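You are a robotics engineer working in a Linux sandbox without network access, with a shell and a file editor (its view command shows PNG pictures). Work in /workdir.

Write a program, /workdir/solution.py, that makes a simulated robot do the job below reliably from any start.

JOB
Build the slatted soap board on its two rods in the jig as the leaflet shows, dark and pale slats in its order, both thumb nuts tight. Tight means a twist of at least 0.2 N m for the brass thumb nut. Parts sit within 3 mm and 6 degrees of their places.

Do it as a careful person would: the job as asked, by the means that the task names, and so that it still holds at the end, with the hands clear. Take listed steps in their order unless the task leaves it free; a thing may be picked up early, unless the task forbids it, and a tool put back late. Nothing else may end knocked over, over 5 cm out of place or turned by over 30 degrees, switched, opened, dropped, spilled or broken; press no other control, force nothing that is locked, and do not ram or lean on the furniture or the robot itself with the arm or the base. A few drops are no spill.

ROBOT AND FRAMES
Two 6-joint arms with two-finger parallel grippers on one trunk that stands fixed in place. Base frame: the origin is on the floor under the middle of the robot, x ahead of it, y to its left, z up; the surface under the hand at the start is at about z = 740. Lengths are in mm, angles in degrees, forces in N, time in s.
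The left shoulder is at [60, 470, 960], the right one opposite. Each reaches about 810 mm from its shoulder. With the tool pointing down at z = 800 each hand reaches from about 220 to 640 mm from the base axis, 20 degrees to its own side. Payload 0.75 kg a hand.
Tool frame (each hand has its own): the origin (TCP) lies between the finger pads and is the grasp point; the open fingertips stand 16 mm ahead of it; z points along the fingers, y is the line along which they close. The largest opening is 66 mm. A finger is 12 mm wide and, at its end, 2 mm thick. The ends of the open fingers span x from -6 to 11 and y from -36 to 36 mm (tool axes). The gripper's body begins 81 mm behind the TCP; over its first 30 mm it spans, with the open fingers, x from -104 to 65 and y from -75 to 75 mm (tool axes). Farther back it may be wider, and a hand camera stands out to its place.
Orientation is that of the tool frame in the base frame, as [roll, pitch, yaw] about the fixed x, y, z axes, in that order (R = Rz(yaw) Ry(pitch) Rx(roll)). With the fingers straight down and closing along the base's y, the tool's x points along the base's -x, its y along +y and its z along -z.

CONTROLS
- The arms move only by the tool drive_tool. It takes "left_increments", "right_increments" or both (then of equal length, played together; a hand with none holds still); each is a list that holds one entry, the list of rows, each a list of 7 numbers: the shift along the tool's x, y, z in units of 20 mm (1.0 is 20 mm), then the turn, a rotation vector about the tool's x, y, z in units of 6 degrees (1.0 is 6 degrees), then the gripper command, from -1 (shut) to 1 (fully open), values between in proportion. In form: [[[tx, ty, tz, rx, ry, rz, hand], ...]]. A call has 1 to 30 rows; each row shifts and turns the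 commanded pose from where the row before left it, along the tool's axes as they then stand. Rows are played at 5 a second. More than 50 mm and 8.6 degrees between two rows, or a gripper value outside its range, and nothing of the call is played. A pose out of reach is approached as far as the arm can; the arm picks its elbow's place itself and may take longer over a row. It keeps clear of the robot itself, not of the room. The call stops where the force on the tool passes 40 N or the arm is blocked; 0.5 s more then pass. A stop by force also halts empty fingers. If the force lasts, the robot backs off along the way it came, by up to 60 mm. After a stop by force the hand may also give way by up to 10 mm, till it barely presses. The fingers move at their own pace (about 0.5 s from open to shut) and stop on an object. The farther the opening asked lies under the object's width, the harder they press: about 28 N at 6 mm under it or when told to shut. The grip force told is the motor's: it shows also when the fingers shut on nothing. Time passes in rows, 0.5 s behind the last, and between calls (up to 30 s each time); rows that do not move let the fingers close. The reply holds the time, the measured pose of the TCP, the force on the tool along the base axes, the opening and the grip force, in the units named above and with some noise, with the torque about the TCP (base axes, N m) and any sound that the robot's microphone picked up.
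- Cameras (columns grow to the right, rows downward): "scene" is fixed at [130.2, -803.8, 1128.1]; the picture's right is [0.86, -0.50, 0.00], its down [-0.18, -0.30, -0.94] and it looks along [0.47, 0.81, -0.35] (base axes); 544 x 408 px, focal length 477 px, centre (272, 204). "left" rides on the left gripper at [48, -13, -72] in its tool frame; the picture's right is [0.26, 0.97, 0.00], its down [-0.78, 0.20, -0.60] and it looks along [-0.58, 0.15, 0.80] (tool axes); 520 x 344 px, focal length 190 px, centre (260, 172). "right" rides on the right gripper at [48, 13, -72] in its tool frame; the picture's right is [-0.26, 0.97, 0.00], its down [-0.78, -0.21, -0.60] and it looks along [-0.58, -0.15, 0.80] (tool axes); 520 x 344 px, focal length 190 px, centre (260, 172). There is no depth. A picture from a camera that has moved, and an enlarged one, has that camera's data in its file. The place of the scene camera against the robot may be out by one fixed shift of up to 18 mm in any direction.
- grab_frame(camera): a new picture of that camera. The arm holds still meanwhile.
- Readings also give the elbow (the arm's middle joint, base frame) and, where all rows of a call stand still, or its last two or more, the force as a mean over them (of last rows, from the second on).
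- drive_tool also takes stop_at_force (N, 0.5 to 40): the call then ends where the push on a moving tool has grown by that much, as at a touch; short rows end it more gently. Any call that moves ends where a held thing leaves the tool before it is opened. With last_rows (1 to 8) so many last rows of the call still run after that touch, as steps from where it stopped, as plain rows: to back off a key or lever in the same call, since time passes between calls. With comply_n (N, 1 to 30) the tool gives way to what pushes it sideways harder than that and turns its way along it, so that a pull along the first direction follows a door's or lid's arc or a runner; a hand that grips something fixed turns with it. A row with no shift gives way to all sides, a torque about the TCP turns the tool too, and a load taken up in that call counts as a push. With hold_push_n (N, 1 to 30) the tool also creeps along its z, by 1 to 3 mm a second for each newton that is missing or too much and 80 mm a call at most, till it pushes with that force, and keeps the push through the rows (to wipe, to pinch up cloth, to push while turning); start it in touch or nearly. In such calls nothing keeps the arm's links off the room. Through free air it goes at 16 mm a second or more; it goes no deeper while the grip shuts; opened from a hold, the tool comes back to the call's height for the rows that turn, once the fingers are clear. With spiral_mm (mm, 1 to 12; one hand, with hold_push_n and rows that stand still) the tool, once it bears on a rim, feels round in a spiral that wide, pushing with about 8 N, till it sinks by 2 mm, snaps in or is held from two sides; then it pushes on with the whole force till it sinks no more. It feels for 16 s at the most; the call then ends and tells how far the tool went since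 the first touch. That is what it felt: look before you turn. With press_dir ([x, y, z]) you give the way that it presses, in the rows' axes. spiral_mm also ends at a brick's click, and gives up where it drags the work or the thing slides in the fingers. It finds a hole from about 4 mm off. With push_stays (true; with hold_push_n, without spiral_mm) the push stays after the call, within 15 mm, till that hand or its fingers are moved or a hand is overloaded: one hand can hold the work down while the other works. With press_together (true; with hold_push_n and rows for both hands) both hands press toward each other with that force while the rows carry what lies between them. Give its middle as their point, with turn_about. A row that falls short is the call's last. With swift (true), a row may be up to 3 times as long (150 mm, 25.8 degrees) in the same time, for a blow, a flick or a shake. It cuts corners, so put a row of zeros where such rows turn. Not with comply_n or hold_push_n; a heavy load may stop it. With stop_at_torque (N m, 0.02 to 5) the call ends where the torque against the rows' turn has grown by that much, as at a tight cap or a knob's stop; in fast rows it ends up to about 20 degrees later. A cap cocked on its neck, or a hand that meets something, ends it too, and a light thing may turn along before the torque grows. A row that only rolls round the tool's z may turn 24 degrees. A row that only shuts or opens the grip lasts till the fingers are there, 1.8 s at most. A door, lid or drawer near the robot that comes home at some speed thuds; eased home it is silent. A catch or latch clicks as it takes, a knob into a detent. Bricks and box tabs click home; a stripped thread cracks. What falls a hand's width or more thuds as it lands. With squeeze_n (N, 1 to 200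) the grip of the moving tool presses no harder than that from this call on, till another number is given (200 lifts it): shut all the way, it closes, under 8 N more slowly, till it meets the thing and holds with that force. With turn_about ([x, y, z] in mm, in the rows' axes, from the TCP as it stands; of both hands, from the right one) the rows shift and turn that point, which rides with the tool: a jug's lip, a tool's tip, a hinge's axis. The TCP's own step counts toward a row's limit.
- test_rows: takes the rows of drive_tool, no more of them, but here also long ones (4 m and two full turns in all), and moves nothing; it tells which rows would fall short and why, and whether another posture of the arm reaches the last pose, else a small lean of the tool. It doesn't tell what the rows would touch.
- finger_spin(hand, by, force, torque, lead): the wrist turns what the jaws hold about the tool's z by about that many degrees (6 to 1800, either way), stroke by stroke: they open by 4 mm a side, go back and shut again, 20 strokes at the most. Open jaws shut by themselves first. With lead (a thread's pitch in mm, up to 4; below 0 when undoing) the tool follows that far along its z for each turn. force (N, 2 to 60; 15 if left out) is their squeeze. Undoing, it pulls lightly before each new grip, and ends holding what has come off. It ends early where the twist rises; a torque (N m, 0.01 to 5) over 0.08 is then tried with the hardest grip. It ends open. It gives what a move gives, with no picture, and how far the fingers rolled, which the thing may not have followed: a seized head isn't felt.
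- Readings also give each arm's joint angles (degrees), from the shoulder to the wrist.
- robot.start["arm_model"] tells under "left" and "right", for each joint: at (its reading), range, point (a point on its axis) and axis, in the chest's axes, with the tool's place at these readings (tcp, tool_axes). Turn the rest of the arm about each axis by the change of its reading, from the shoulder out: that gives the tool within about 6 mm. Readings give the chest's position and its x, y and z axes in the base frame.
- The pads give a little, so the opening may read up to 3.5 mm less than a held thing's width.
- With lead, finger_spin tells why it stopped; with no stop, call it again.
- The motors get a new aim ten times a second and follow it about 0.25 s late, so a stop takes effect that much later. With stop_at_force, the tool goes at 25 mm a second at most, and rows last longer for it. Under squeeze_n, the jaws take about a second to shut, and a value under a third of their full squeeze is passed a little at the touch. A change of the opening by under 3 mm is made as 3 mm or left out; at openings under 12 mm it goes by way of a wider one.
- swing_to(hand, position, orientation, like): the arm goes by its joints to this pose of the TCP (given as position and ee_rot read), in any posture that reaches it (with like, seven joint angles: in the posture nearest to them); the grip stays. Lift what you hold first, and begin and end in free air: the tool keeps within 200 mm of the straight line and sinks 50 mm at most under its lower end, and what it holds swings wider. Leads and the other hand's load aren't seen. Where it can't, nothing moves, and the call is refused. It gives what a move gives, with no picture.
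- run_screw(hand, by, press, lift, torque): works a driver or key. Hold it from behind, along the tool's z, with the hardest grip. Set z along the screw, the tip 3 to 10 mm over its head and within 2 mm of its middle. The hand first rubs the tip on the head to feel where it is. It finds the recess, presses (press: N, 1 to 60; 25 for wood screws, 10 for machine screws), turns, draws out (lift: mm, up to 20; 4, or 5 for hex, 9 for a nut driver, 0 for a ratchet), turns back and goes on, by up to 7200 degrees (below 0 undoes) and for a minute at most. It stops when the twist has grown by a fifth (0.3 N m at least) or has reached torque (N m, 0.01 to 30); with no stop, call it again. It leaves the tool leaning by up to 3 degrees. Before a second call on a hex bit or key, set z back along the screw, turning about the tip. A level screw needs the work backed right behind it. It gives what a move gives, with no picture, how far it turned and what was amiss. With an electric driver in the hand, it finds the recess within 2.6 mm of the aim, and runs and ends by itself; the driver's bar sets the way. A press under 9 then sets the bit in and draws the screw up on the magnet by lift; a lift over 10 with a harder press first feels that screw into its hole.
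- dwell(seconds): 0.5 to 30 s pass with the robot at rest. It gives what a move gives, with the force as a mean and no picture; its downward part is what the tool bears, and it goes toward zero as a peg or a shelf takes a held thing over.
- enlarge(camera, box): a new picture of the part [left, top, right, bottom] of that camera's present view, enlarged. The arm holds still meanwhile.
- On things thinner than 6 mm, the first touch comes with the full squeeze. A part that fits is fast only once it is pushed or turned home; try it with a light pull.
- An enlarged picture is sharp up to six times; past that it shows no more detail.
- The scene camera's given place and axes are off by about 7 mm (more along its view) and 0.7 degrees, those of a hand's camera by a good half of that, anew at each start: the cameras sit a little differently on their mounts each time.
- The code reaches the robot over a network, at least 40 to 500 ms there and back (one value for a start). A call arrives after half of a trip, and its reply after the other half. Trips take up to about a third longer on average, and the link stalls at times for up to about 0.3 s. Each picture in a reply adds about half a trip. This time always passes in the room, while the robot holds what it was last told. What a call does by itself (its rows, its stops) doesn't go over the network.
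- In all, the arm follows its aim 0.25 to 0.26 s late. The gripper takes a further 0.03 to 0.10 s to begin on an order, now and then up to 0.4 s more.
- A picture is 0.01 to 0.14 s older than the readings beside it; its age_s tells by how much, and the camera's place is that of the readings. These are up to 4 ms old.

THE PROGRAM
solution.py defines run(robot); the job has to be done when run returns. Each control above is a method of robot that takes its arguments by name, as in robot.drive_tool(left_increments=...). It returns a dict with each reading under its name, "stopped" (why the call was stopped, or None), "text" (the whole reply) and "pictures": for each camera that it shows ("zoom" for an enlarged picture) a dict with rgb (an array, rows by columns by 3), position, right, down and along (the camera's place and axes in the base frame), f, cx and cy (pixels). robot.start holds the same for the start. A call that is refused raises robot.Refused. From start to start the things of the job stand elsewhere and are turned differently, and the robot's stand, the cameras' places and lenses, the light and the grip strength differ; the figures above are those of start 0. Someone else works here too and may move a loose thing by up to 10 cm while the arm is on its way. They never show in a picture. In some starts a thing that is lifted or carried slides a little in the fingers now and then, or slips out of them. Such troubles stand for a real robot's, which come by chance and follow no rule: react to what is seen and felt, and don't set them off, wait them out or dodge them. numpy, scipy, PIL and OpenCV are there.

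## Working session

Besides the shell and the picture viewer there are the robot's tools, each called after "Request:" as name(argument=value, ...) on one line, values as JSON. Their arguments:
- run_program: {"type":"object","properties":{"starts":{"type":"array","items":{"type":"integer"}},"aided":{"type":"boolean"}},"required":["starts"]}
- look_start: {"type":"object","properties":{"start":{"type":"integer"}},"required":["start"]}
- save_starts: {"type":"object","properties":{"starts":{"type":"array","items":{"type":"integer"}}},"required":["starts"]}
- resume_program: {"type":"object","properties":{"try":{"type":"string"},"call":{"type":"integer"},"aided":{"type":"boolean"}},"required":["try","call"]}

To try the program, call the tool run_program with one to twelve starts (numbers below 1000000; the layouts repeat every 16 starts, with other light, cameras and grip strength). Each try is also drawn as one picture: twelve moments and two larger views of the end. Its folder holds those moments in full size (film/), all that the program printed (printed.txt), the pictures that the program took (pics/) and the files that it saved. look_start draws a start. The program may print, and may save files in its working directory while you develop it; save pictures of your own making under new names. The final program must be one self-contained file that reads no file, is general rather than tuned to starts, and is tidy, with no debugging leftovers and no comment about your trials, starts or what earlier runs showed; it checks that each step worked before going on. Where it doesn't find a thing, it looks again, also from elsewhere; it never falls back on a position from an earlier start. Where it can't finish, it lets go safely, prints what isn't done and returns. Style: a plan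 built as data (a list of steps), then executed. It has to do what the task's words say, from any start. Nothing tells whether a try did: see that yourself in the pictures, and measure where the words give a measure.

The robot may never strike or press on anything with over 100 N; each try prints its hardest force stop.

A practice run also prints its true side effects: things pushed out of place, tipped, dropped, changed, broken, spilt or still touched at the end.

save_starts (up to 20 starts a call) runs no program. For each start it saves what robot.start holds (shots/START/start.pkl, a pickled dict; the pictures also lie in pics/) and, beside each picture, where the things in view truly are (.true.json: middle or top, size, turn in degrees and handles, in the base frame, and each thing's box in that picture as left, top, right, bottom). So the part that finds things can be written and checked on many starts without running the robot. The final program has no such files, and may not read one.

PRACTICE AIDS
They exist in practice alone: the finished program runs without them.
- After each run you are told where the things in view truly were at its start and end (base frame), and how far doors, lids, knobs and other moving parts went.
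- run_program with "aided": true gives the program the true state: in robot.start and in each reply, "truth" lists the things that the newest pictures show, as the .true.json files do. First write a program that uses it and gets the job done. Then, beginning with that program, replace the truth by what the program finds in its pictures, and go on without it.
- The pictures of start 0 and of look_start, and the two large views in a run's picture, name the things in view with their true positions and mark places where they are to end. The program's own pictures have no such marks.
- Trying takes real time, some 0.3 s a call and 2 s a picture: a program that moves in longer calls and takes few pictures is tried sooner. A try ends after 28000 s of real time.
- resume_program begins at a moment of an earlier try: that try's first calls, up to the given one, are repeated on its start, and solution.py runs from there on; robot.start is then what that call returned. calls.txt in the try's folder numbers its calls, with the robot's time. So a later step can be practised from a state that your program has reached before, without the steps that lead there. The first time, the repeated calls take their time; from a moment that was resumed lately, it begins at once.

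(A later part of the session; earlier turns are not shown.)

```bash
cd /workdir; cat src/70_plans* src/90_job*
```

```text
# ---------------------------------------------------------------------------------------------
# Planning how a part is taken and where it goes

HOVER, ENTRY = 30.0, 7.0        # heights over a lying part and over the tip of a rod
CANT = 12.0                     # sideways lean of a hand that has to keep off a rod
FINGER_GAP = {"spacer": 1.3, "nut": 3.5, "slat": 2.0, "handle": 21.0}   # over the part's underside


def symmetries(kind, step=15, flips=True):
    """Turns that leave a part looking the same."""
    turns = spin(2, np.arange(0, 360, step if kind in ROUND else 180))
    if kind == "spacer" and flips:
        turns = np.concatenate([turns, spin(0, 180) @ turns])
    return pose(rotation=turns)


def grasp_styles(kind, rises=(0, 2.5), outs=(0,)):
    """Poses of the tool in a part's frame, and how much each of them is disliked.

    A round part may be taken higher up, and farther out than its middle.
    """
    if kind in ROUND:
        tilt, rise, out = combinations(range(-78, 79, 4), rises, outs)
        along = 4.4 * np.sin(np.radians(tilt)) + out * np.sign(tilt)
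        cost = np.minimum(((tilt - 38) / 14) ** 2, 1.5 + np.abs(np.abs(tilt) - 38) / 15) + rise + out / 3
    elif kind == "slat":
        tilt, along = combinations(range(-56, 57, 4), (-116, -108, -100, -50, 0))
        rise, cost = 0.0, ((tilt - 36) / 25) ** 2 + np.abs(along + 108) / 25
    else:
        tilt, along = combinations(range(-56, 57, 4), (-18, 0, 18))
        rise, cost = 0.0, ((tilt - 32) / 25) ** 2 + np.abs(along - np.sign(tilt) * 6) / 40
    height = UNDERSIDE[kind] + FINGER_GAP[kind] + rise + 4.75 * np.abs(np.sin(np.radians(tilt)))
    return pose(np.column_stack([along, 0 * along, height]), leaning(0, tilt)) @ pose(-PINCH), cost


def drawn_back(tool, distance=HOVER):
    """Tool poses raised as steeply as they can be without going along the line of the grip."""
    across = tool[..., :3, 1]
    return shifted(tool, distance * unit(Z - across[..., 2:] * across))


def stroke_courses(seat, strokes):
    """Rows of a nut's poses along one stroke, clockwise from above; long strokes cost less."""
    heading, stroke = combinations(range(0, 360, 10), strokes)
    turns = spin(2, heading[:, None] + stroke[:, None] * np.linspace(0.5, -0.5, 7))
    return seat @ pose(rotation=turns), 240 / stroke - 240 / max(strokes)


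def threading_courses(kind, seat):
    """Rows of a part's poses from over the rods to where it is let go; low ones cost less."""
    entry = ROD_TOP + ENTRY - seat[2, 3] - UNDERSIDE[kind]
    if kind == "nut":
        return stroke_courses(shifted(seat, (entry - ENTRY) * Z), (45, 30))
    turned = seat @ symmetries(kind, 10, flips=False)
    drops = [drop for drop in (2, 15, 30, 45, 60) if drop < max(entry - 30, 3)]
    return (np.concatenate([pose(np.linspace(entry, drop, 3)[:, None] * Z) @ turned[:, None]
                            for drop in drops]), np.repeat(drops, len(turned)) / 20)


def resting_courses(kind, spot):
    """Rows of poses that put a part down on the mat; a round one or a slat may lean, for it falls flat."""
    if kind in ROUND:
        heading, lean = combinations(range(0, 360, 15), range(-40, 41, 10))
    else:
        heading, lean = combinations((0, 180), (0, -42, 42) if kind == "slat" else [0])
    rise = (HALF_WIDTH[kind] * np.abs(np.sin(np.radians(lean)))
            + UNDERSIDE[kind] * (1 - np.cos(np.radians(lean))) + 2)
    low = shifted(spot @ pose(rotation=spin(2, heading) @ spin(int(kind in ROUND), lean)), rise[:, None] * Z)
    return np.stack([shifted(low, HOVER * Z), low], 1), (lean / 25) ** 2


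@dataclass
class Move:
    """How an arm takes a part, and the poses through which it leads the part at the end."""
    arm: Arm
    part: Part
    taken: np.ndarray               # the part's frame, turned by one of its symmetries
    style: np.ndarray               # the tool in that frame
    opening: float
    approach: np.ndarray            # the arm's posture over the part
    course: np.ndarray
    arrival: np.ndarray             # the arm's posture at the start of the course
    cost: float

    @property
    def handy(self):
        """Whether the hand's camera looks down on a round part, as it does on the others."""
        return self.part.kind not in ROUND or 0.33 < self.style[0, 2] < 0.83


def rough_effort(arm, tools):
    """Effort of rows of tool poses with the better of the wrist's two bends, uncalibrated."""
    tools = arm.calibration.jig() @ tools
    return np.minimum(*(effort(backward(arm.hand, tools, way * np.ones(6), True)) for way in (1, -1)))


def hand_gaps(hand, tools, opening, boxes):
    """Least distance from the boxes of the bare hand in each pose."""
    spheres = hand_spheres(hand, opening)
    return distances(carry(tools, spheres[:, :3]), spheres[:, 3], boxes)


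def reachable_grasps(arm, frames, styles, style_costs):
    """Grasps from above that an arm reaches: frames, styles, costs and the tool there and at two heights."""
    tools = frames[:, None] @ styles
    tools = np.stack([tools, drawn_back(tools), drawn_back(tools, 90)], 2)
    costs = rough_effort(arm, tools[:, :, [1, 0, 2]]) + style_costs + 2 * np.abs(tools[:, :, 0, 2, 1])
    k, j = np.nonzero(np.isfinite(costs) & (tools[:, :, 0, 2, 2] < 0))
    return frames[k], styles[j], costs[k, j], tools[k, j]


def grasp_gaps(hand, tools, opening, boxes, beside, above):
    """Which grasps have so much air beside the part and above it, and how much they have there."""
    clear, gaps = np.arange(len(tools)), np.zeros((len(tools), 3))
    for stage, needed in enumerate((beside, above, above)):
        gaps[clear, stage] = hand_gaps(hand, tools[clear, stage], opening, boxes)
        clear = clear[gaps[clear, stage] > needed]
    return clear, gaps[clear, 0], gaps[clear, 1:].min(1)


def roomy_grasps(cell, arm, part):
    """Feasible grasps of a part, each as its turned frame, the tool in that, a cost and an opening."""
    styles, costs = grasp_styles(part.kind)
    if part.edgewise:
        styles = np.concatenate([pose(rotation=spin(0, roll)) @ shifted(styles, 7 * Z) for roll in (-90, 90)])
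        costs = np.tile(costs, 2)
    frames, styles, costs, tools = reachable_grasps(arm, part.frame @ symmetries(part.kind), styles, costs)
    boxes = cell.obstacles(arm, [part], alone=True)
    wide, _, _ = grasp_gaps(arm.hand, tools, part.width + 14, boxes, 0.5, 12)
    rest = np.setdiff1d(np.arange(len(tools)), wide)
    narrow, beside, _ = grasp_gaps(arm.hand, tools[rest], part.width + 8, boxes, 0.5, 4)
    return ([(frames[n], styles[n], costs[n], part.width + 14) for n in wide]
            + [(frames[n], styles[n], costs[n] + 5 - min(gap, 4), part.width + 8)
               for n, gap in zip(rest[narrow], beside)])


def cramped_grasps(cell, arm, part, cant):
    """Finer and tighter grasps of a round part; canted fingers tip it up on its rim as they shut."""
    lift = part.width / 2 * abs(np.sin(np.radians(cant))) + 0.5 * bool(cant)
    frames, styles, costs, tools = reachable_grasps(
        arm, part.frame @ symmetries(part.kind, 5) @ pose(lift * Z, spin(0, cant)),
        *grasp_styles(part.kind, (0,) if cant else (2.5, 4), (0, 2)))
    table, mat, *boxes = cell.obstacles(arm, [part], alone=True)
    boxes += [table, (shifted(mat[0], -2.5 * bool(cant) * Z), mat[1])]
    clear, beside, above = grasp_gaps(arm.hand, tools, part.width + 8, boxes, -0.5, 2)
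    costs = costs[clear] + 2 * bool(cant) + 10 - np.minimum(beside, 4) - np.minimum(above, 10) / 2
    return [(frames[n], styles[n], cost, part.width + 8) for n, cost in zip(clear, costs)]


def grasp_options(cell, part):
    """The grasps of each arm; for a round part that is shut in, cramped ones too."""
    options = {arm: roomy_grasps(cell, arm, part) for arm in cell.arms.values()}
    if part.kind in ROUND and sum(map(len, options.values())) < 20:
        flat = abs(part.frame[2, 2]) > 0.98 and mat_border(part.centre)[0] < 0
        for arm, cant in product(options, (0, -CANT, CANT) if flat else [0]):
            options[arm] += cramped_grasps(cell, arm, part, cant)
    return options


def plan_move(cell, arm, part, options, courses, course_costs):
    """The best way for an arm to take a part and lead it along one of the courses, or None."""
    boxes, ends, best = cell.obstacles(arm, [part], alone=True), {}, None
    styles = {style.tobytes(): style for _, style, *_ in options}
    leaving = {key: rough_effort(arm, courses @ style) + course_costs for key, style in styles.items()}
    for frame, style, cost, opening in sorted(
            options, key=lambda option: option[2] + leaving[option[1].tobytes()].min()):
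        key, tool = style.tobytes(), frame @ style
        if not cost + leaving[key].min() < (best.cost - 0.3 if best else np.inf):
            break
        if key not in ends:
            ends[key] = cell.choose(arm, courses @ style, course_costs, part.width + 8, boxes, 1.5)
        if ends[key] and (best is None or cost + leaving[key][ends[key][0]] < best.cost):
            start = cell.choose(arm, np.array([[drawn_back(tool), tool]]), [0.0], opening, boxes, -0.6)
            if start:
                course, arrival = ends[key]
                best = Move(arm, part, frame, style, opening, start[1], courses[course], arrival,
                            cost + leaving[key][course])
    return best


def best_move(cell, part, options, courses):
    """The better of the two arms' ways to lead a part along one of the courses, or None."""
    moves = [plan_move(cell, arm, part, options[arm], *courses) for arm in options]
    return min(filter(None, moves), key=lambda move: move.cost, default=None)


def plan_threading(cell, part, seat):
    """A way to take a part straight to its seat, or None."""
    if part.edgewise:
        return None
    return best_move(cell, part, grasp_options(cell, part), threading_courses(part.kind, seat))


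def plan_strokes(cell, nut, seat):
    """The arm, the grasp and the longest stroke for turning a nut that is on its rod."""
    courses, costs = stroke_courses(seat, (130, 110, 95, 80, 70, 60, 50, 40, 30))
    styles, style_costs = grasp_styles("nut")
    usable = (style_costs < 2.2) & (styles[:, 0, 2] > 0)
    styles, costs = styles[usable], (costs[:, None] + style_costs[usable] / 2).ravel()
    tools = (courses[:, None] @ styles[:, None]).reshape(-1, 7, 4, 4)
    tools = np.concatenate([drawn_back(tools[:, :1]), tools], 1)
    moves, opening = [], nut.width + 13
    for arm in cell.arms.values():
        best = cell.choose(arm, tools, costs, opening, cell.obstacles(arm, [nut], alone=True), 1.0)
        if best:
            course, style = courses[best[0] // len(styles)], styles[best[0] % len(styles)]
            moves.append(Move(arm, nut, course[0], style, opening, best[1], course, best[1], costs[best[0]]))
    if not moves:
        raise Trouble("no arm can turn the nut")
    return min(moves, key=lambda move: move.cost)


def pressing_tools(y, top, heading, tilt):
    """Poses in which shut fingertips touch the end of a slat from above."""
    height = top + 4.75 * np.abs(np.sin(np.radians(tilt)))
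    points = np.stack(np.broadcast_arrays(0.0, np.sign(y) * (HOLE_AT + 19), height), -1)
    return pose(points, leaning(heading - 90 * np.sign(y), tilt)) @ pose(-PINCH)


def plan_pressing(cell, arm, seat_top):
    """How an arm can push its end of a slat down the rods.

    Returns its first posture, its tool's pose on the seated slat and how far it stays short of that.
    """
    heading, tilt, short = combinations(range(-90, 91, 15), range(12, 61, 8), range(0, 61, 15))
    seated = pressing_tools(ROD_Y[arm.hand], seat_top, heading, tilt)
    rises = np.linspace(ROD_TOP + 35 - seat_top, short, 4, axis=1)
    cost = (heading / 50) ** 2 + ((tilt - 36) / 14) ** 2 + short / 10
    best = cell.choose(arm, pose(rises[..., None] * Z) @ seated[:, None], cost, 0.0,
                       cell.obstacles(arm, alone=True), 1.0)
    if best is None:
        raise Trouble(f"the {arm.hand} arm cannot press the slat down")
    return best[1], seated[best[0]], short[best[0]]


def free_spots(cell, part):
    """The part as it would lie at free places of the mat, the nearest to the robot's middle first."""
    headings = (0,) if part.kind in ROUND else range(0, 180, 30)
    x, y, heading = combinations(range(-160, 100, 25), range(-320, 390, 25), headings)
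    frames = pose(np.column_stack([x, y, 0 * x + MAT_Z - UNDERSIDE[part.kind]]), spin(2, heading))
    spheres = part_spheres(part)
    points = carry(frames, spheres[:, :3])
    boxes = cell.jig_boxes() + [box for other in cell.loose if other is not part for box in other.boxes()]
    free = ((distances(points, spheres[:, 3], boxes) > 24)
            & np.all((points[..., :2] > MAT_LOW + 20) & (points[..., :2] < MAT_HIGH - 20), (1, 2)))
    middle = carry(inverse(cell.calibration.jig()), [380.0, 0.0, MAT_Z])
    spots = []
    for frame in sorted(frames[free], key=lambda frame: np.linalg.norm((frame[:3, 3] - middle) * [2, 1, 0])):
        if all(np.linalg.norm(frame - spot.frame, axis=0) @ [80, 0, 0, 1] > 55 for spot in spots):
            spots.append(Part(part.kind, frame, part.shade))
    return spots


def plan_shift(cell, part, seat, stack=None):
    """A way to lay a part down where it is handy for its seat, or None.

    stack is what will be on the rods by the time that it is needed.
    """
    later = copy(cell)
    later.stack, later.loose = stack or cell.stack, [other for other in cell.loose if other is not part]
    options = grasp_options(cell, part)
    for spot in free_spots(cell, part)[:8]:
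        move = best_move(cell, part, options, resting_courses(part.kind, spot.frame))
        onward = move and plan_threading(later, spot, seat)
        if onward and onward.handy:
            return move
    return None


def plan_laying(cell, arm):
    """A way to lay down what an arm holds, or None."""
    boxes = cell.obstacles(arm, alone=True)
    for spot in free_spots(cell, arm.load):
        courses, costs = resting_courses(spot.kind, spot.frame)
        best = cell.choose(arm, courses @ inverse(arm.grip), costs, spot.width + 8, boxes, 0.0)
        if best:
            return Move(arm, arm.load, arm.load.frame, inverse(arm.grip), arm.opening, arm.q,
                        courses[best[0]], best[1], 0.0)
    return None


# ---------------------------------------------------------------------------------------------
# The job

SLAT_ORDER = ("pale", "dark", "dark", "pale", "dark")       # on the dark slat that lies in the jig


def assembly():
    """The parts in their seats, in the leaflet's order."""
    parts, level, across = [], MAT_Z + HEIGHT["slat"], spin(2, 90)
    layers = [layer for shade in SLAT_ORDER for layer in (("spacer", ""), ("slat", shade))]
    for kind, shade in layers + [("handle", ""), ("nut", "")]:
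        for y in ROD_Y.values() if kind in ROUND else [0.0]:
            parts.append(Part(kind, pose([0, y, level - UNDERSIDE[kind]], across), shade))
        level += HEIGHT[kind]
    return parts


def from_jig(part):
    return np.hypot(part.centre[0], max(abs(part.centre[1]) - SLAT[0], 0))


def look_around(cell):
    cell.survey()


def bring_out(cell, part, seat, stack=None):
    """Lays a part down where it is handy for its seat; returns whether there was a way."""
    move = plan_shift(cell, part, seat.frame, stack)
    if move:
        take(cell, move)
        shift(cell, move)
    return bool(move)


def clear_jig(cell):
    """Moves the parts aside that the growing stack would shut in."""
    seats = assembly()
    for part in sorted(cell.loose, key=lambda part: (cell.failures(part), from_jig(part))):
        if part.out_of_way or from_jig(part) > 150 or cell.failures(part) > 2:
            continue
        last = max(k for k, seat in enumerate(seats) if seat.kind == part.kind)
        later = copy(cell)
        later.stack = seats[:last]
        move = plan_threading(later, part, seats[last].frame)
        if not move or (from_jig(part) < 90 and not move.handy):
            bring_out(cell, part, seats[last], later.stack)
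        part.out_of_way = True


def fetch(cell, seat):
    """Takes a part for a seat; one that lies awkwardly is first laid down at a better place."""
    parts = [part for part in cell.loose if (part.kind, part.shade) == (seat.kind, seat.shade)]
    parts.sort(key=lambda part: (cell.failures(part), part.awkward, from_jig(part)))
    for _, alike in groupby(parts, cell.failures):
        moves = {}
        for part in alike:
            move = moves[part] = plan_threading(cell, part, seat.frame)
            part.awkward = not (move and move.handy)
            if not part.awkward:
                take(cell, move)
                return move
        for part, move in moves.items():
            if bring_out(cell, part, seat):
                move = plan_threading(cell, part, seat.frame)
            if move:
                take(cell, move)
                return move
    raise Missing(f"no {seat.kind} is to be had")


def fit(cell, seat):
    if cell.threaded:
        confirm_seat(cell)
        return
    clear_jig(cell)
    if seat.kind == "nut":
        start_nut(cell, fetch(cell, seat))
    else:
        thread(cell, fetch(cell, seat), seat.frame)


def tighten(cell, seat):
    nut = min(cell.stack, key=lambda part: (part.kind != "nut", np.linalg.norm(part.centre - seat.centre)))
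    turn_tight(cell, plan_strokes(cell, nut, seat.frame), seat.frame)


def retire(cell):
    for hand in cell.arms:
        cell.park(hand)


def empty_hands(cell):
    """Lays down what the hands hold and draws them back from what they have lost."""
    for arm in cell.arms.values():
        move = holds(arm) and plan_laying(cell, arm)
        if move:
            shift(cell, move)
        elif arm.load:
            let_go(arm)


@dataclass
class Step:
    text: str
    action: object
    arguments: tuple = ()
    attempts: int = 8
    vital: bool = True              # whether the later steps depend on it


def steps_for(seat):
    rod = {y: f"the {side} rod" for side, y in ROD_Y.items()}.get(seat.centre[1], "both rods")
    if seat.kind == "nut":
        return [Step(f"put a thumb nut on {rod}", fit, (seat,)),
                Step(f"turn the thumb nut on {rod} tight", tighten, (seat,), 3, False)]
    name = f"{seat.shade} {seat.kind}".strip()
    return [Step(f"put a {name} on {rod} at {seat.centre[2]:.0f} mm", fit, (seat,))]


PLAN = [Step("find the parts", look_around),
        Step("move aside what the stack would shut in", clear_jig, (), 6, False),
        *chain(*map(steps_for, assembly())),
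        Step("make sure that the first thumb nut has stayed tight", tighten, (assembly()[-2],), 3, False),
        Step("draw the hands clear", retire)]


def carry_out(cell, step):
    """Tries a step until it has worked; returns whether it has."""
    for _ in range(step.attempts):
        try:
            if cell.unsure:
                empty_hands(cell)
                cell.survey()
            step.action(cell, *step.arguments)
            return True
        except Exception as trouble:
            print(f"{step.text}: {trouble}")
            cell.unsure |= not isinstance(trouble, Reconsider)
    return False


def run(robot):
    cell, undone = Cell(robot), []
    for index, step in enumerate(PLAN):
        if carry_out(cell, step):
            continue
        if step.vital:
            undone += PLAN[index:-1]
            for ending in (empty_hands, retire):
                with suppress(Exception):
                    ending(cell)
            break
        undone.append(step)
    print("Not done: " + "; ".join(step.text for step in undone) if undone else
          "The soap board is built and both thumb nuts are tight.")
```

```bash
cd /workdir; cat src/80_skills*
```

```text
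# ---------------------------------------------------------------------------------------------
# Taking, threading and letting go

SUNK = {"spacer": 3.5, "nut": -0.7, "slat": 3.5, "handle": 4.5}     # under the tip, for a hole that is on
TOO_HIGH = {"spacer": 7.0, "nut": 3.0, "slat": 4.0, "handle": 4.5}  # over its seat, as seen along the rod
CAUGHT = 1.2                    # how far under the tip a nut's thread takes
TAPS = ((0, 0), (0, 0), (0, 1.3), (0, -1.3), (1.3, 0), (-1.3, 0))
TIGHT, FIRM = 0.2, 0.1          # N m: the twist that the job asks for, and one that is more than friction
BEARING = 1.0                   # by which the hand bears down on a nut
GRIP_PLAY = {"spacer": (2.0, 0.5, 1.5, 1.0, 5.0, 0.1), "nut": (2.0, 0.5, 1.5, 1.0, 2.0, 0.1),
             "slat": (3.0, 0.8, 2.0, 0.7, 2.5, 0.8), "handle": (3.0, 0.8, 2.0, 3.0, 3.0, 1.2)}


class Missing(Trouble):
    """A part is not where it was."""


class Reconsider(Trouble):
    """A step has to be planned anew, but nothing has got lost."""


def tip_under(hole):
    return np.array([0.0, np.sign(hole[1]) * HOLE_AT, ROD_TOP])


def grips(arm, part):
    """Whether the fingers stand as wide as a part."""
    return -4.5 < arm.opening - part.width < 2.0


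def holds(arm):
    return arm.load is not None and grips(arm, arm.load)


def check_hold(arm):
    if not holds(arm):
        raise Missing(f"the {arm.load.kind} is not between the fingers")


def measure_grip(arm, pictures):
    """Finds how the load lies in the fingers."""
    part = arm.load
    check_hold(arm)
    lever = np.eye(6)
    lever[:3, 3:] = np.radians(np.cross(np.eye(3), -carry(inverse(arm.grip), PINCH))).T
    cover = lever @ np.diag(np.square(GRIP_PLAY[part.kind])) @ lever.T
    frame, share = fit_part(part, pictures, cover, tries=4)
    if share < 0.6:
        frame, share = fit_part(part, pictures, 6 * cover, tries=12)
    if share < 0.38:
        raise Trouble(f"the {part.kind} in the hand cannot be made out")
    part.frame, arm.grip = frame, inverse(arm.tool()) @ frame


def nearest_turn(part, frame):
    """Of the frames in which a part looks as it does, the nearest to a given one."""
    frames = part.frame @ symmetries(part.kind, 2)
    return frames[np.linalg.norm((frames - frame)[:, :3, :3], axis=(1, 2)).argmin()]


def take(cell, move):
    """Looks closely at a part and grips it; its place counts as a setback unless that works."""
    arm, part, planned = move.arm, move.part, nearest_turn(move.part, move.taken)
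    cell.setbacks.append(part.centre.copy())
    cell.make_way(arm, [move.taken @ move.style, move.course[0] @ move.style])
    cell.travel(arm, move.approach, move.opening)
    marks = [part.centre] if part.kind in ROUND else carry(part.frame, [[-HOLE_AT, 0, 5], [HOLE_AT, 0, 5]])
    pictures, first_look = cell.gaze(arm.hand, marks), not part.inspected
    part.inspected = True
    if settle_part(part, pictures, 2.5) < 0.5:
        raise Missing(f"the {part.kind} is not where it was")
    taken = nearest_turn(part, planned) @ inverse(planned) @ move.taken
    tool = taken @ move.style
    if (angle_between(taken[:3, 2], move.taken[:3, 2]) > 10 or cell.clearance(
            arm, arm.joints(tool[None], arm.q), move.opening, cell.obstacles(arm, [part])).min() < -2.5):
        if first_look:
            cell.setbacks.pop()
        raise Reconsider(f"the {part.kind} lies otherwise")
    if np.linalg.norm((drawn_back(tool) - arm.tool())[:3, 3]) > 6:
        arm.go(arm.line(drawn_back(tool, 20)))
    arm.settle(tool, PINCH, 1.3, tries=3)
    arm.set_jaws(0.0)
    cell.loose.remove(part)
    middle = carry(inverse(arm.tool()), carry(tool, PINCH))
    arm.load, arm.grip = part, shifted(inverse(arm.tool()) @ taken, -middle[1] * Y)
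    check_hold(arm)
    cell.setbacks.pop()


def draw_back(*arms):
    follow({arm: arm.slide(arm.tool()[:3, 2] * -42 + 8 * Z) for arm in arms}, 25.0, free=False)


def let_go(arm, *helpers):
    """Opens the fingers and draws them back, together with a helping hand."""
    arm.set_jaws(min(arm.opening + 11, OPEN))
    arm.load = None
    draw_back(arm, *helpers)


def shift(cell, move):
    """Lays the held part down on the mat."""
    arm, part = move.arm, move.part
    cell.make_way(arm, [move.course[0] @ move.style])
    cell.travel(arm, arm.joints(move.course[0] @ inverse(arm.grip), move.arrival), lead=arm.slide(35 * Z))
    measure_grip(arm, cell.gaze(arm.hand, [carry(arm.tool(), PINCH)]))
    arm.put(move.course[-1], free=False)
    let_go(arm)
    cell.loose.append(part)
    if settle_part(part, cell.gaze(arm.hand, [part.centre]), 4.0) < 0.5:
        raise Missing(f"the {part.kind} did not stay where it was laid")


def spot_from_above(cell, hand, hole):
    """Brings a hand's camera over the rod that belongs to a hole."""
    tip = tip_under(hole)
    cell.hover(cell.arms[hand], tip * [1, 1.25, 1] + 65 * Z, -90 * np.sign(tip[1]), OPEN)


def staging_posture(cell, move):
    """A posture that holds the load just beside the tips of the rods."""
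    arm, part, entry = move.arm, move.part, move.course[0]
    side, gap = np.sign(cell.calibration.mount(arm.hand)[1, 3] * move.style[1, 1]), part.width / 2 + 12
    asides = ([[-gap - 1, 0, 2], [0, -side * gap, 2], [0, side * gap, 2], [gap, 0, 2]] if part.kind in ROUND else
              [[along, way * side * (gap - 1), 4] for way in (-1, 1) for along in (-12, -30)])
    rise = max(0.0, ROD_TOP + ENTRY - carry(entry, part.own_holes())[0, 2])
    for aside in asides + [[0, 0, 8]]:
        q = arm.joints(shifted(entry @ pose(aside), rise * Z) @ inverse(arm.grip), move.arrival)
        if joint_rooms(q).min() > -2:
            return q
    raise Trouble(f"the {arm.hand} arm does not reach the rods")


def line_up(cell, move):
    """Holds the load where the cameras see both it and the rods; returns which hand sees which hole."""
    arm, part = move.arm, move.part
    if part.kind not in ROUND:
        cell.park(OTHER[arm.hand])
    cell.travel(arm, staging_posture(cell, move), lead=arm.slide(35 * Z))
    check_hold(arm)
    holes = part.holes()
    first = int(np.argmin(holes @ arm.tool()[:3, 2]))
    watchers = [(arm.hand, first)]
    if part.kind not in ROUND:
        spot_from_above(cell, OTHER[arm.hand], holes[1 - first])
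        watchers.append((OTHER[arm.hand], 1 - first))
    pictures = []
    for hand, hole in watchers:
        tip = tip_under(holes[hole])
        pictures += cell.gaze(hand, [0.6 * (holes[hole] + HEIGHT[part.kind] * Z) + 0.4 * tip], tip=tip)
    measure_grip(arm, pictures)
    return watchers


def watch(cell, arm, watchers):
    """Measures the grip anew, from close views of the holes."""
    tops = arm.load.holes() + HEIGHT[arm.load.kind] * Z
    measure_grip(arm, [picture for hand, hole in watchers for picture in cell.gaze(
        hand, [tops[hole]], whole=hand == arm.hand and arm.load.kind == "handle")])


def with_holes_at(part, entry, heights):
    """The pose of a part in line with the rods, with its holes so high over their tips."""
    holes = part.own_holes()
    slope = np.degrees(np.arcsin((heights[0] - heights[-1]) / (2 * HOLE_AT)))
    frame = entry @ pose(rotation=spin(1, slope))
    return shifted(frame, carry(entry, holes.mean(0)) * [1, 1, 0] + (ROD_TOP + np.mean(heights)) * Z
                   - carry(frame, holes.mean(0)))


def is_on(part, hole):
    """Whether a hole of the load has gone over the tip of its rod."""
    holes = part.holes()
    miss, higher = holes[hole] - tip_under(holes[hole]), holes[hole, 2] - holes[:, 2].min()
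    play = 1.8 if part.kind == "nut" else 4.0
    return miss[2] < -SUNK[part.kind] and np.hypot(miss[0], miss[1]) < play and higher < 4.5


def enter(cell, move, watchers, hole, over, under):
    """Sets one hole of the load over its rod's tip and lowers it, until it goes on."""
    arm, part, entry = move.arm, move.part, move.course[0]
    alone = hole == watchers[0][1]
    for aside in TAPS:
        aside = entry[:3, :2] @ aside * (part.kind != "nut")
        high, low = (shifted(with_holes_at(part, entry, heights), aside) for heights in (over, under))
        arm.settle(high @ inverse(arm.grip), carry(arm.grip, part.own_holes()[hole]), 1.0, free=alone)
        arm.put(low, 8.0, free=False)
        watch(cell, arm, watchers)
        if is_on(part, hole):
            return
        rise = ROD_TOP + over[hole] - part.holes()[hole, 2]
        arm.put(shifted(part.frame, rise * Z) if alone else high, free=False)
    raise Trouble(f"the {part.kind} does not go on the rod")


def sighted(cell, part, hands, cover):
    """The pose of a part on the rods, and the share that fits, as the hands see it; one hand a hole."""
    tops = part.holes() + HEIGHT[part.kind] * Z
    pictures = [picture for hand, hole in hands for picture in cell.gaze(hand, [tops[hole]])]
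    return fit_part(part, pictures, cover, tries=3 if cover.max() < 5 else 12)


def rests_at(cell, part, hands):
    """Whether the cameras of the hands show a part in its place."""
    frame, share = sighted(cell, part, hands, np.diag([1.5, 1.5, 2.0, 2.0, 1.0, 0.5]) ** 2)
    miss = carry(frame, part.own_holes()) - part.holes()
    return share > 0.55 and np.all((miss > [-3, -3, -6]) & (miss < [3, 3, TOO_HIGH[part.kind]]))


def look_down_on(cell, part):
    """Brings a camera over each hole of a part on the rods; returns which hand sees which hole."""
    watchers = [("left" if hole[1] > 0 else "right", k) for k, hole in enumerate(part.holes())]
    if part.kind in ROUND:
        cell.park(OTHER[watchers[0][0]])
    for hand, hole in watchers:
        spot_from_above(cell, hand, part.holes()[hole])
    return watchers


def work_ends(cell, slat, stations):
    """Leads the shut fingertips of both hands over the ends of a slat on the rods, in step.

    A station tells how far out from their pressing points they are, how far both are to the left,
    and their height, which is kept to what the arms reach.
    """
    top, goals, shortest = slat.centre[2] + SLAT[2], {}, 0.0
    for arm in cell.arms.values():
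        posture, goals[arm], short = plan_pressing(cell, arm, top)
        cell.travel(arm, posture, 0.0)
        shortest = max(shortest, short)
    with suppress(Trouble):
        for out, left, height in stations:
            follow({arm: arm.line(shifted(goal, [0, out * np.sign(ROD_Y[arm.hand]) + left,
                                                 max(height - top, shortest - 4)]))
                    for arm, goal in goals.items()}, 12.0, free=False)
    draw_back(*goals)


def press_home(cell, slat):
    """Rubs along a slat that may hang on the tips and presses down one that may stick aslant."""
    rubs = [(0, left, ROD_TOP - 3) for left in (0, -7, 7, 0)]
    work_ends(cell, slat, rubs + [(0, 0, slat.centre[2])])


def nudge_free(cell, slat):
    """Nudges a slat that hangs on the tips from one end and from the other."""
    nudges = [(28, left, ROD_TOP - 9) for left in (0, -12, 12, 0)]
    work_ends(cell, slat, [(28, 0, ROD_TOP + 12)] + nudges)


def confirm_seat(cell, watchers=()):
    """Looks whether the part that was let go on the rods has its place.

    A slat is helped to it; a handle that lies beside a rod is listed to be taken again.
    """
    part = cell.threaded
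    seated = (watchers and rests_at(cell, part, watchers)) or rests_at(cell, part, look_down_on(cell, part))
    for remedy in (press_home, nudge_free, press_home) if part.kind == "slat" else ():
        if not seated:
            remedy(cell, part)
            seated = rests_at(cell, part, look_down_on(cell, part))
    cell.threaded = None
    if not seated and part.kind == "handle":
        part.frame, share = sighted(cell, part, look_down_on(cell, part), np.diag([2, 6, 4, 4, 2, 3.5]) ** 2)
        if share > 0.55:
            part.out_of_way = True
            cell.loose.append(part)
            raise Reconsider("the handle lies beside its place")
    if not seated:
        raise Missing(f"the {part.kind} has not come to its place")
    cell.stack.append(part)


def lead_down(cell, move, seat):
    """Leads a slat down the rods with the other hand on its far end, which keeps it from jamming."""
    arm, slat, helper = move.arm, move.part, cell.arms[OTHER[move.arm.hand]]
    posture, seated, short = plan_pressing(cell, helper, seat[2, 3] + SLAT[2])
    cell.travel(helper, posture, 0.0)
    far = slat.holes()[np.argmax(slat.holes()[:, 1] * ROD_Y[helper.hand])]
    helper.go(helper.line(shifted(seated, (far[2] + SLAT[2] - seat[2, 3]) * Z)), 10.0, free=False)
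    left = move.course[-1][2, 3] - seat[2, 3]
    follow({arm: arm.line(shifted(move.course[-1], max(short - left, 0) * Z) @ inverse(arm.grip)),
            helper: helper.line(shifted(seated, (max(short, left) - 1) * Z))}, 14.0, free=False)


def enter_both(cell, move, watchers):
    """Gets a slat or the handle over the tips aslant, one hole after the other."""
    first = watchers[0][1]
    order = 1 - 2 * first
    for _ in range(3):
        enter(cell, move, watchers, first, [4.0, 16.0][::order], [-7.0, 5.0][::order])
        enter(cell, move, watchers, 1 - first, [-7.0, 5.0][::order], [-7.5, -8.5][::order])
        if is_on(move.part, first):
            return
    raise Trouble(f"the {move.part.kind} does not go on both rods")


def thread(cell, move, seat):
    """Puts the held spacer, slat or handle on the rods, leads it down and lets it go."""
    arm, part = move.arm, move.part
    watchers = line_up(cell, move)
    if part.kind in ROUND:
        enter(cell, move, watchers, 0, [4.0], [-8.0])
    else:
        enter_both(cell, move, watchers)
    with suppress(Trouble):
        if part.kind == "slat":
            lead_down(cell, move, seat)
        else:
            arm.put(move.course[-1], 22.0, free=False)
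    cell.threaded = Part(part.kind, pose(seat[:3, 3], move.course[-1][:3, :3]), part.shade)
    let_go(*(cell.arms[hand] for hand, _ in watchers))
    confirm_seat(cell, watchers)


def stroke_angle(move):
    return angle_between(*move.course[[0, -1], :3, 0])


def stroke_path(move, grip, centre):
    """Postures that turn a nut at a place clockwise by one stroke."""
    turns = spin(2, np.linspace(0, -stroke_angle(move), 25)) @ move.course[0, :3, :3]
    path = move.arm.joints(pose(centre - BEARING * Z, turns) @ inverse(grip), move.arrival)
    if joint_rooms(path).min() < -7:
        raise Reconsider(f"the {move.arm.hand} arm cannot make the stroke")
    return path


def twist(move, path, opening, stepwise=False):
    """Makes a stroke; returns the torque about the rod that the arm tells after its last row, or each."""
    arm, felt = move.arm, {}
    commands = np.array(arm.steer(arm.paced(path[1:], int(stroke_angle(move) / 8 + 1.8)))[0])
    for rows in np.array_split(np.arange(len(commands)), len(commands) if stepwise else 1):
        if arm.play(commands[rows], repeat(opening)):
            break
        reply, lever = arm.cell.reply, (arm.tool()[:3, 3] - move.part.centre) / 1000
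        felt[rows[-1]] = (reply[arm.hand + "_wrist_torque"]
                          + np.cross(lever, reply[arm.hand + "_contact_force"]))[2]
    return felt


def stroke(move, opening, stepwise):
    """Opens the fingers, goes back, takes an opening and makes the next stroke about the nut."""
    arm = move.arm
    path = stroke_path(move, inverse(move.style), move.part.centre)
    back = path[np.abs(path - arm.q).max(1).argmin()::-1]
    back = arm.steer([arm.q, *arm.paced(back, arm.row_count(back, 44.0))])[0]
    stopped = arm.play(back[:1] + back + back[-1:] * 2, [move.opening] * (len(back) + 2) + [opening])
    if stopped or not (opening or grips(arm, move.part)):
        raise Reconsider("the nut is not between the fingers")
    return twist(move, path, opening, stepwise)


def start_nut(cell, move):
    """Sets the held nut on its rod and gives it a first turn."""
    arm, nut = move.arm, move.part
    watchers = line_up(cell, move)
    enter(cell, move, watchers, 0, [4.0], [-4.0])
    caught = shifted(move.course[0], -CAUGHT * Z)
    with suppress(Trouble):
        twist(move, stroke_path(move, arm.grip, caught[:3, 3]), 0.0)
    cell.threaded = Part(nut.kind, caught)
    let_go(arm)
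    confirm_seat(cell, watchers)


def run_down(move, seat):
    """Turns a nut, stroke by stroke, until it has stood firm in three of them and taken the full twist.

    A stroke with open fingers tells the share of the torque that is the arm's own friction.
    """
    nut, sink = move.part, PITCH * stroke_angle(move) / 360
    idle, firm = stroke(move, move.opening, stepwise=True), 0
    needed = int((nut.centre[2] - seat[2, 3]) / sink) + 2
    for count in range(needed + 8):
        told = stroke(move, 0.0, stepwise=firm > 0 or count >= needed)
        felt = [told[row] - idle[row] for row in told if row in idle]
        nut.centre[2] = max(nut.centre[2] - sink, seat[2, 3])
        firm = firm + 1 if not felt or np.mean(felt) > FIRM else 0
        if firm >= 3 and len(felt) > 3 and max(felt) >= TIGHT:
            return max(felt)
    raise Reconsider("the nut does not take the twist")


def turn_tight(cell, move, seat):
    """Turns the nut on a rod down to its seat and tight."""
    arm, nut = move.arm, move.part
    cell.make_way(arm, move.course @ move.style)
    cell.travel(arm, move.approach, move.opening)
    if not rests_at(cell, nut, [(arm.hand, 0)]):
        raise Reconsider("the nut cannot be made out on its rod")
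    try:
        arm.go(arm.line(pose(nut.centre, move.taken[:3, :3]) @ move.style))
        torque = run_down(move, seat)
    finally:
        let_go(arm)
    nut.frame = seat.copy()
    if not rests_at(cell, nut, [(arm.hand, 0)]):
        raise Reconsider("the nut has not come down to its place")
    print(f"A thumb nut has taken a twist of about {torque:.2f} N m.")
```

```bash
cd /workdir/dev; cat calls.py | head -40; python3 calls.py 027_start2013 130 142; cat ../runs/027_start2013/printed.txt; grep -n "settle\|take\|cell\." ../runs/027_start2013/log.txt | head -80
```

```text
import pickle,sys,numpy as np
log,_=pickle.load(open('/workdir/runs/'+sys.argv[1]+'/log.pkl','rb'))
for n in range(int(sys.argv[2]),int(sys.argv[3])+1):
    name,k,r=log[n-1]
    if name in('grab_frame','enlarge'): continue
    hands=[h for h in('left','right') if h+'_increments' in k] or [k.get('hand')]
    print(n,name,'%.0f'%r['time_s'],[(h[0],len(k.get(h+'_increments',[[0]])[0]),r[h+'_position'],r[h+'_contact_force'],r[h+'_opening'],r[h+'_joint angles']) for h in hands],r['stopped'] or '')
    if len(sys.argv)>4: print('   ',[l for l in r['text'].split('\n') if not l.startswith(('left_','right_','chest','time'))])
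130 swing_to 225 [('l', 1, [552.4, 128.4, 1128.4], [9.8, -7.6, -3.8], 34.0, [38.0, 10.9, 0.0, 92.1, 96.7, -9.8, 93.7])] 
131 drive_tool 228 [('l', 12, [400.6, 331.9, 989.3], [-2.7, 2.5, -1.6], 34.0, [36.2, -9.7, 0.0, 121.6, 144.6, -50.9, 73.6])] 
132 drive_tool 231 [('r', 12, [513.1, -8.1, 1055.5], [-0.5, -0.7, -1.7], 34.0, [42.5, 23.6, 0.0, 83.8, 77.5, 10.3, 100.8])] 
133 swing_to 232 [('r', 1, [556.4, -47.4, 1069.9], [-2.6, -2.6, 0.1], 34.0, [43.3, 23.6, 0.0, 83.5, 81.0, -9.6, 100.2])] 
134 drive_tool 236 [('r', 17, [399.3, -18.7, 794.4], [3.6, 11.1, -3.5], 34.0, [67.9, 52.5, 0.0, 70.8, 125.2, -62.6, 111.7])] 
137 drive_tool 239 [('r', 6, [410.2, -18.8, 778.2], [4.9, 5.5, 4.6], 33.8, [67.2, 55.2, 0.0, 69.8, 122.3, -61.0, 113.2])] 
138 drive_tool 241 [('r', 5, [409.9, -18.7, 777.9], [3.2, -3.0, 9.0], 33.8, [67.2, 55.2, 0.0, 69.8, 122.3, -61.0, 112.7])] 
139 drive_tool 242 [('r', 5, [409.8, -18.5, 777.7], [4.5, 0.1, 10.8], 33.8, [67.2, 55.2, 0.0, 69.8, 122.3, -60.9, 112.4])] 
140 drive_tool 244 [('r', 1, [408.7, -19.3, 776.2], [1.1, -3.2, 4.5], 0.0, [67.3, 55.2, 0.0, 70.0, 122.6, -60.9, 112.4])] 
141 drive_tool 245 [('r', 1, [406.9, -16.8, 777.0], [5.3, 10.4, 3.1], 11.3, [67.5, 55.2, 0.0, 70.0, 122.3, -60.9, 112.1])] 
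142 drive_tool 247 [('r', 6, [366.2, -7.2, 805.8], [0.3, 6.7, -1.0], 11.0, [71.9, 50.4, 0.0, 73.1, 124.9, -64.2, 111.6])] 
83 put a spacer on the left rod at 771 mm: the spacer is not where it was
244 put a spacer on the right rod at 799 mm: the spacer is not between the fingers
539 put a spacer on the left rod at 855 mm: the spacer is not where it was
696 put a spacer on the right rod at 883 mm: the spacer lies otherwise
701 put a spacer on the right rod at 883 mm: the spacer lies otherwise
718 put a spacer on the right rod at 883 mm: the spacer is not between the fingers
759 put a spacer on the right rod at 883 mm: the spacer lies otherwise
822 put a spacer on the left rod at 883 mm: the spacer is not between the fingers
862 put a spacer on the left rod at 883 mm: the spacer is not between the fingers
901 put a spacer on the left rod at 883 mm: the spacer is not between the fingers
942 put a spacer on the left rod at 883 mm: the spacer is not where it was
987 put a spacer on the left rod at 883 mm: the spacer is not between the fingers
1028 put a spacer on the left rod at 883 mm: the spacer is not between the fingers
1068 put a spacer on the left rod at 883 mm: the spacer is not where it was
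1140 put a dark slat on both rods at 897 mm: the slat lies otherwise
1143 put a dark slat on both rods at 897 mm: the slat lies otherwise
1510 A thumb nut has taken a twist of about 0.28 N m.
1795 A thumb nut has taken a twist of about 0.76 N m.
1845 A thumb nut has taken a twist of about 0.36 N m.
1857 The soap board is built and both thumb nuts are tight.
10:38 #21 take spacer right [  -9. -174.  753.] tilt 38 cost 0.3
13:60 #29   settle 3 [0.2 0.5 1.1]
18:72 #36   settle 1 [-0.2 -0.5 -1.4]
23:80 #43 take spacer right [-46. -89. 753.] tilt 38 cost 0.3
27:107 #61 take spacer right [ -59. -153.  753.] tilt 38 cost 0.3
30:124 #67   settle 1 [-0.5  0.8  0.9]
35:138 #75   settle 2 [ 0.4  0.3 -1.2]
40:147 #82 take slat left [-30. 347. 757.] tilt 8 cost 4.2
43:165 #89   settle 1 [-1.1 -0.1 -1.1]
49:185 #101   settle 3 [-0.1  0.2 -1.5]
51:193 #107   settle 3 [-2.1 -0.7 -3.9]
53:198 #111   settle 1 [-0.4 -0.2 -1.8]
55:204 #116   settle 2 [-0.9  0.1  1.2]
61:216 #128 take spacer right [-68.  22. 753.] tilt 46 cost 0.6
65:242 #139   settle 3 [11.   0.6 13.5]
68:270 #157 take spacer right [ -85. -125.  753.] tilt 38 cost 0.3
70:282 #161   settle 1 [-0.1 -0.  -0.1]
74:292 #168   settle 3 [-0.1  0.   0.8]
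79:300 #175 take spacer right [ 126. -203.  753.] tilt 38 cost 0.2
82:314 #182   settle 2 [ 0.6 -0.5  1.1]
87:326 #189   settle 1 [ 0.9 -0.3 -0.4]
92:333 #196 take slat left [-30. 185. 757.] tilt 16 cost 1.6
94:344 #201   settle 1 [-0.   0.6 -0.1]
101:366 #213   settle 1 [-0.6 -0.4  1. ]
103:374 #219   settle 3 [ 1.1 -0.4 -0. ]
109:386 #231 take spacer right [  24. -274.  753.] tilt 38 cost 0.2
111:394 #235   settle 1 [0.1 0.9 0.8]
115:402 #241   settle 2 [-0.3 -0.1 -0.2]
120:410 #248 take spacer right [ -16. -311.  753.] tilt 38 cost 0.2
123:425 #255   settle 1 [-0.1  0.7  0.2]
127:435 #261   settle 2 [ 0.6 -0.7 -1.9]
132:442 #268 take slat left [-30. 239. 757.] tilt 16 cost 1.0
134:455 #273   settle 1 [-1.1  0.3 -0.5]
140:472 #283   settle 1 [ 0.6 -0.7 -0.2]
142:480 #289   settle 3 [-1.1 -0.5 -3.6]
148:492 #301 take spacer right [ 120. -367.  750.] tilt 38 cost 0.4
150:504 #305   settle 1 [ 0.4 -0.4  0. ]
154:514 #310   settle 1 [ 0.8  0.3 -0.3]
159:522 #317 take spacer right [-211. -368.  750.] tilt 38 cost 1.8
165:560 #339 take spacer right [ 136. -133.  750.] tilt -74 cost 4.6
168:580 #346   settle 2 [ 0.1  0.  -0.3]
174:596 #357 take spacer left [-88. 129. 752.] tilt 38 cost 0.2
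177:612 #364   settle 1 [ 0.5 -0.3  0.3]
181:621 #370   settle 2 [-0.5  0.3 -1. ]
186:629 #377 take slat left [ 34. 278. 757.] tilt 40 cost 0.4
188:635 #381   settle 1 [0.1 0.3 0.2]
195:657 #393   settle 1 [ 0.2  0.8 -0.6]
197:661 #397   settle 1 [-0.1 -0.6  0.3]
203:674 #409 take spacer right [136. -29. 750.] tilt -74 cost 10.1
208:696 #417 take spacer right [136. -29. 750.] tilt -70 cost 9.2
211:701 #420 take spacer right [-68.  22. 753.] tilt 46 cost 0.5
213:717 #427   settle 3 [ 9.8  1.4 13.9]
216:744 #445 take spacer right [136. -29. 750.] tilt -74 cost 11.0
219:759 #450 take spacer right [136. -29. 750.] tilt -70 cost 9.1
221:765 #454   settle 1 [-0.8  0.1 -1.8]
227:781 #465 take spacer right [-82. 130. 753.] tilt 38 cost 0.2
229:794 #470   settle 2 [0.3 0.2 1.6]
233:804 #477   settle 3 [ 0.4  0.5 -0.3]
238:811 #484 take spacer right [-68.  22. 754.] tilt 46 cost 0.5
240:821 #490   settle 3 [ 8.8  2.2 14.7]
243:848 #508 take spacer right [-68.  22. 753.] tilt 46 cost 0.5
245:861 #514   settle 3 [ 8.7  1.2 13. ]
248:888 #532 take spacer right [-68.  22. 753.] tilt 46 cost 0.5
250:900 #538   settle 3 [ 8.6  2.4 13.9]
253:927 #556 take spacer right [-198. -315.  750.] tilt -74 cost 4.7
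259:972 #578 take spacer right [-68.  22. 753.] tilt 46 cost 0.5
261:986 #584   settle 3 [ 9.5  2.4 13.7]
264:1013 #602 take spacer right [-68.  22. 753.] tilt 46 cost 0.5
266:1027 #608   settle 3 [ 8.4  1.3 13.6]
269:1055 #626 take spacer right [-200. -312.  750.] tilt 38 cost 0.5
275:1098 #648 take spacer left [-68.  22. 753.] tilt 30 cost 0.5
277:1113 #654   settle 2 [0.9 0.3 0.2]
281:1121 #660   settle 2 [ 0.1 -0.2  0.9]
286:1129 #667 take slat left [-77. 425. 757.] tilt 16 cost 1.2
290:1140 #672 take slat left [-78. 428. 750.] tilt 16 cost 0.9
293:1143 #675 take slat left [-78. 427. 754.] tilt 24 cost 3.1
295:1152 #680   settle 2 [ 0.5  0.2 -0.2]
300:1173 #692   settle 3 [-0.2 -0.7 -0.1]
302:1180 #698   settle 3 [-1.8 -0.7 -2.9]
308:1193 #710 take handle right [-123.   -1.  749.] tilt 28 cost 0.4
```

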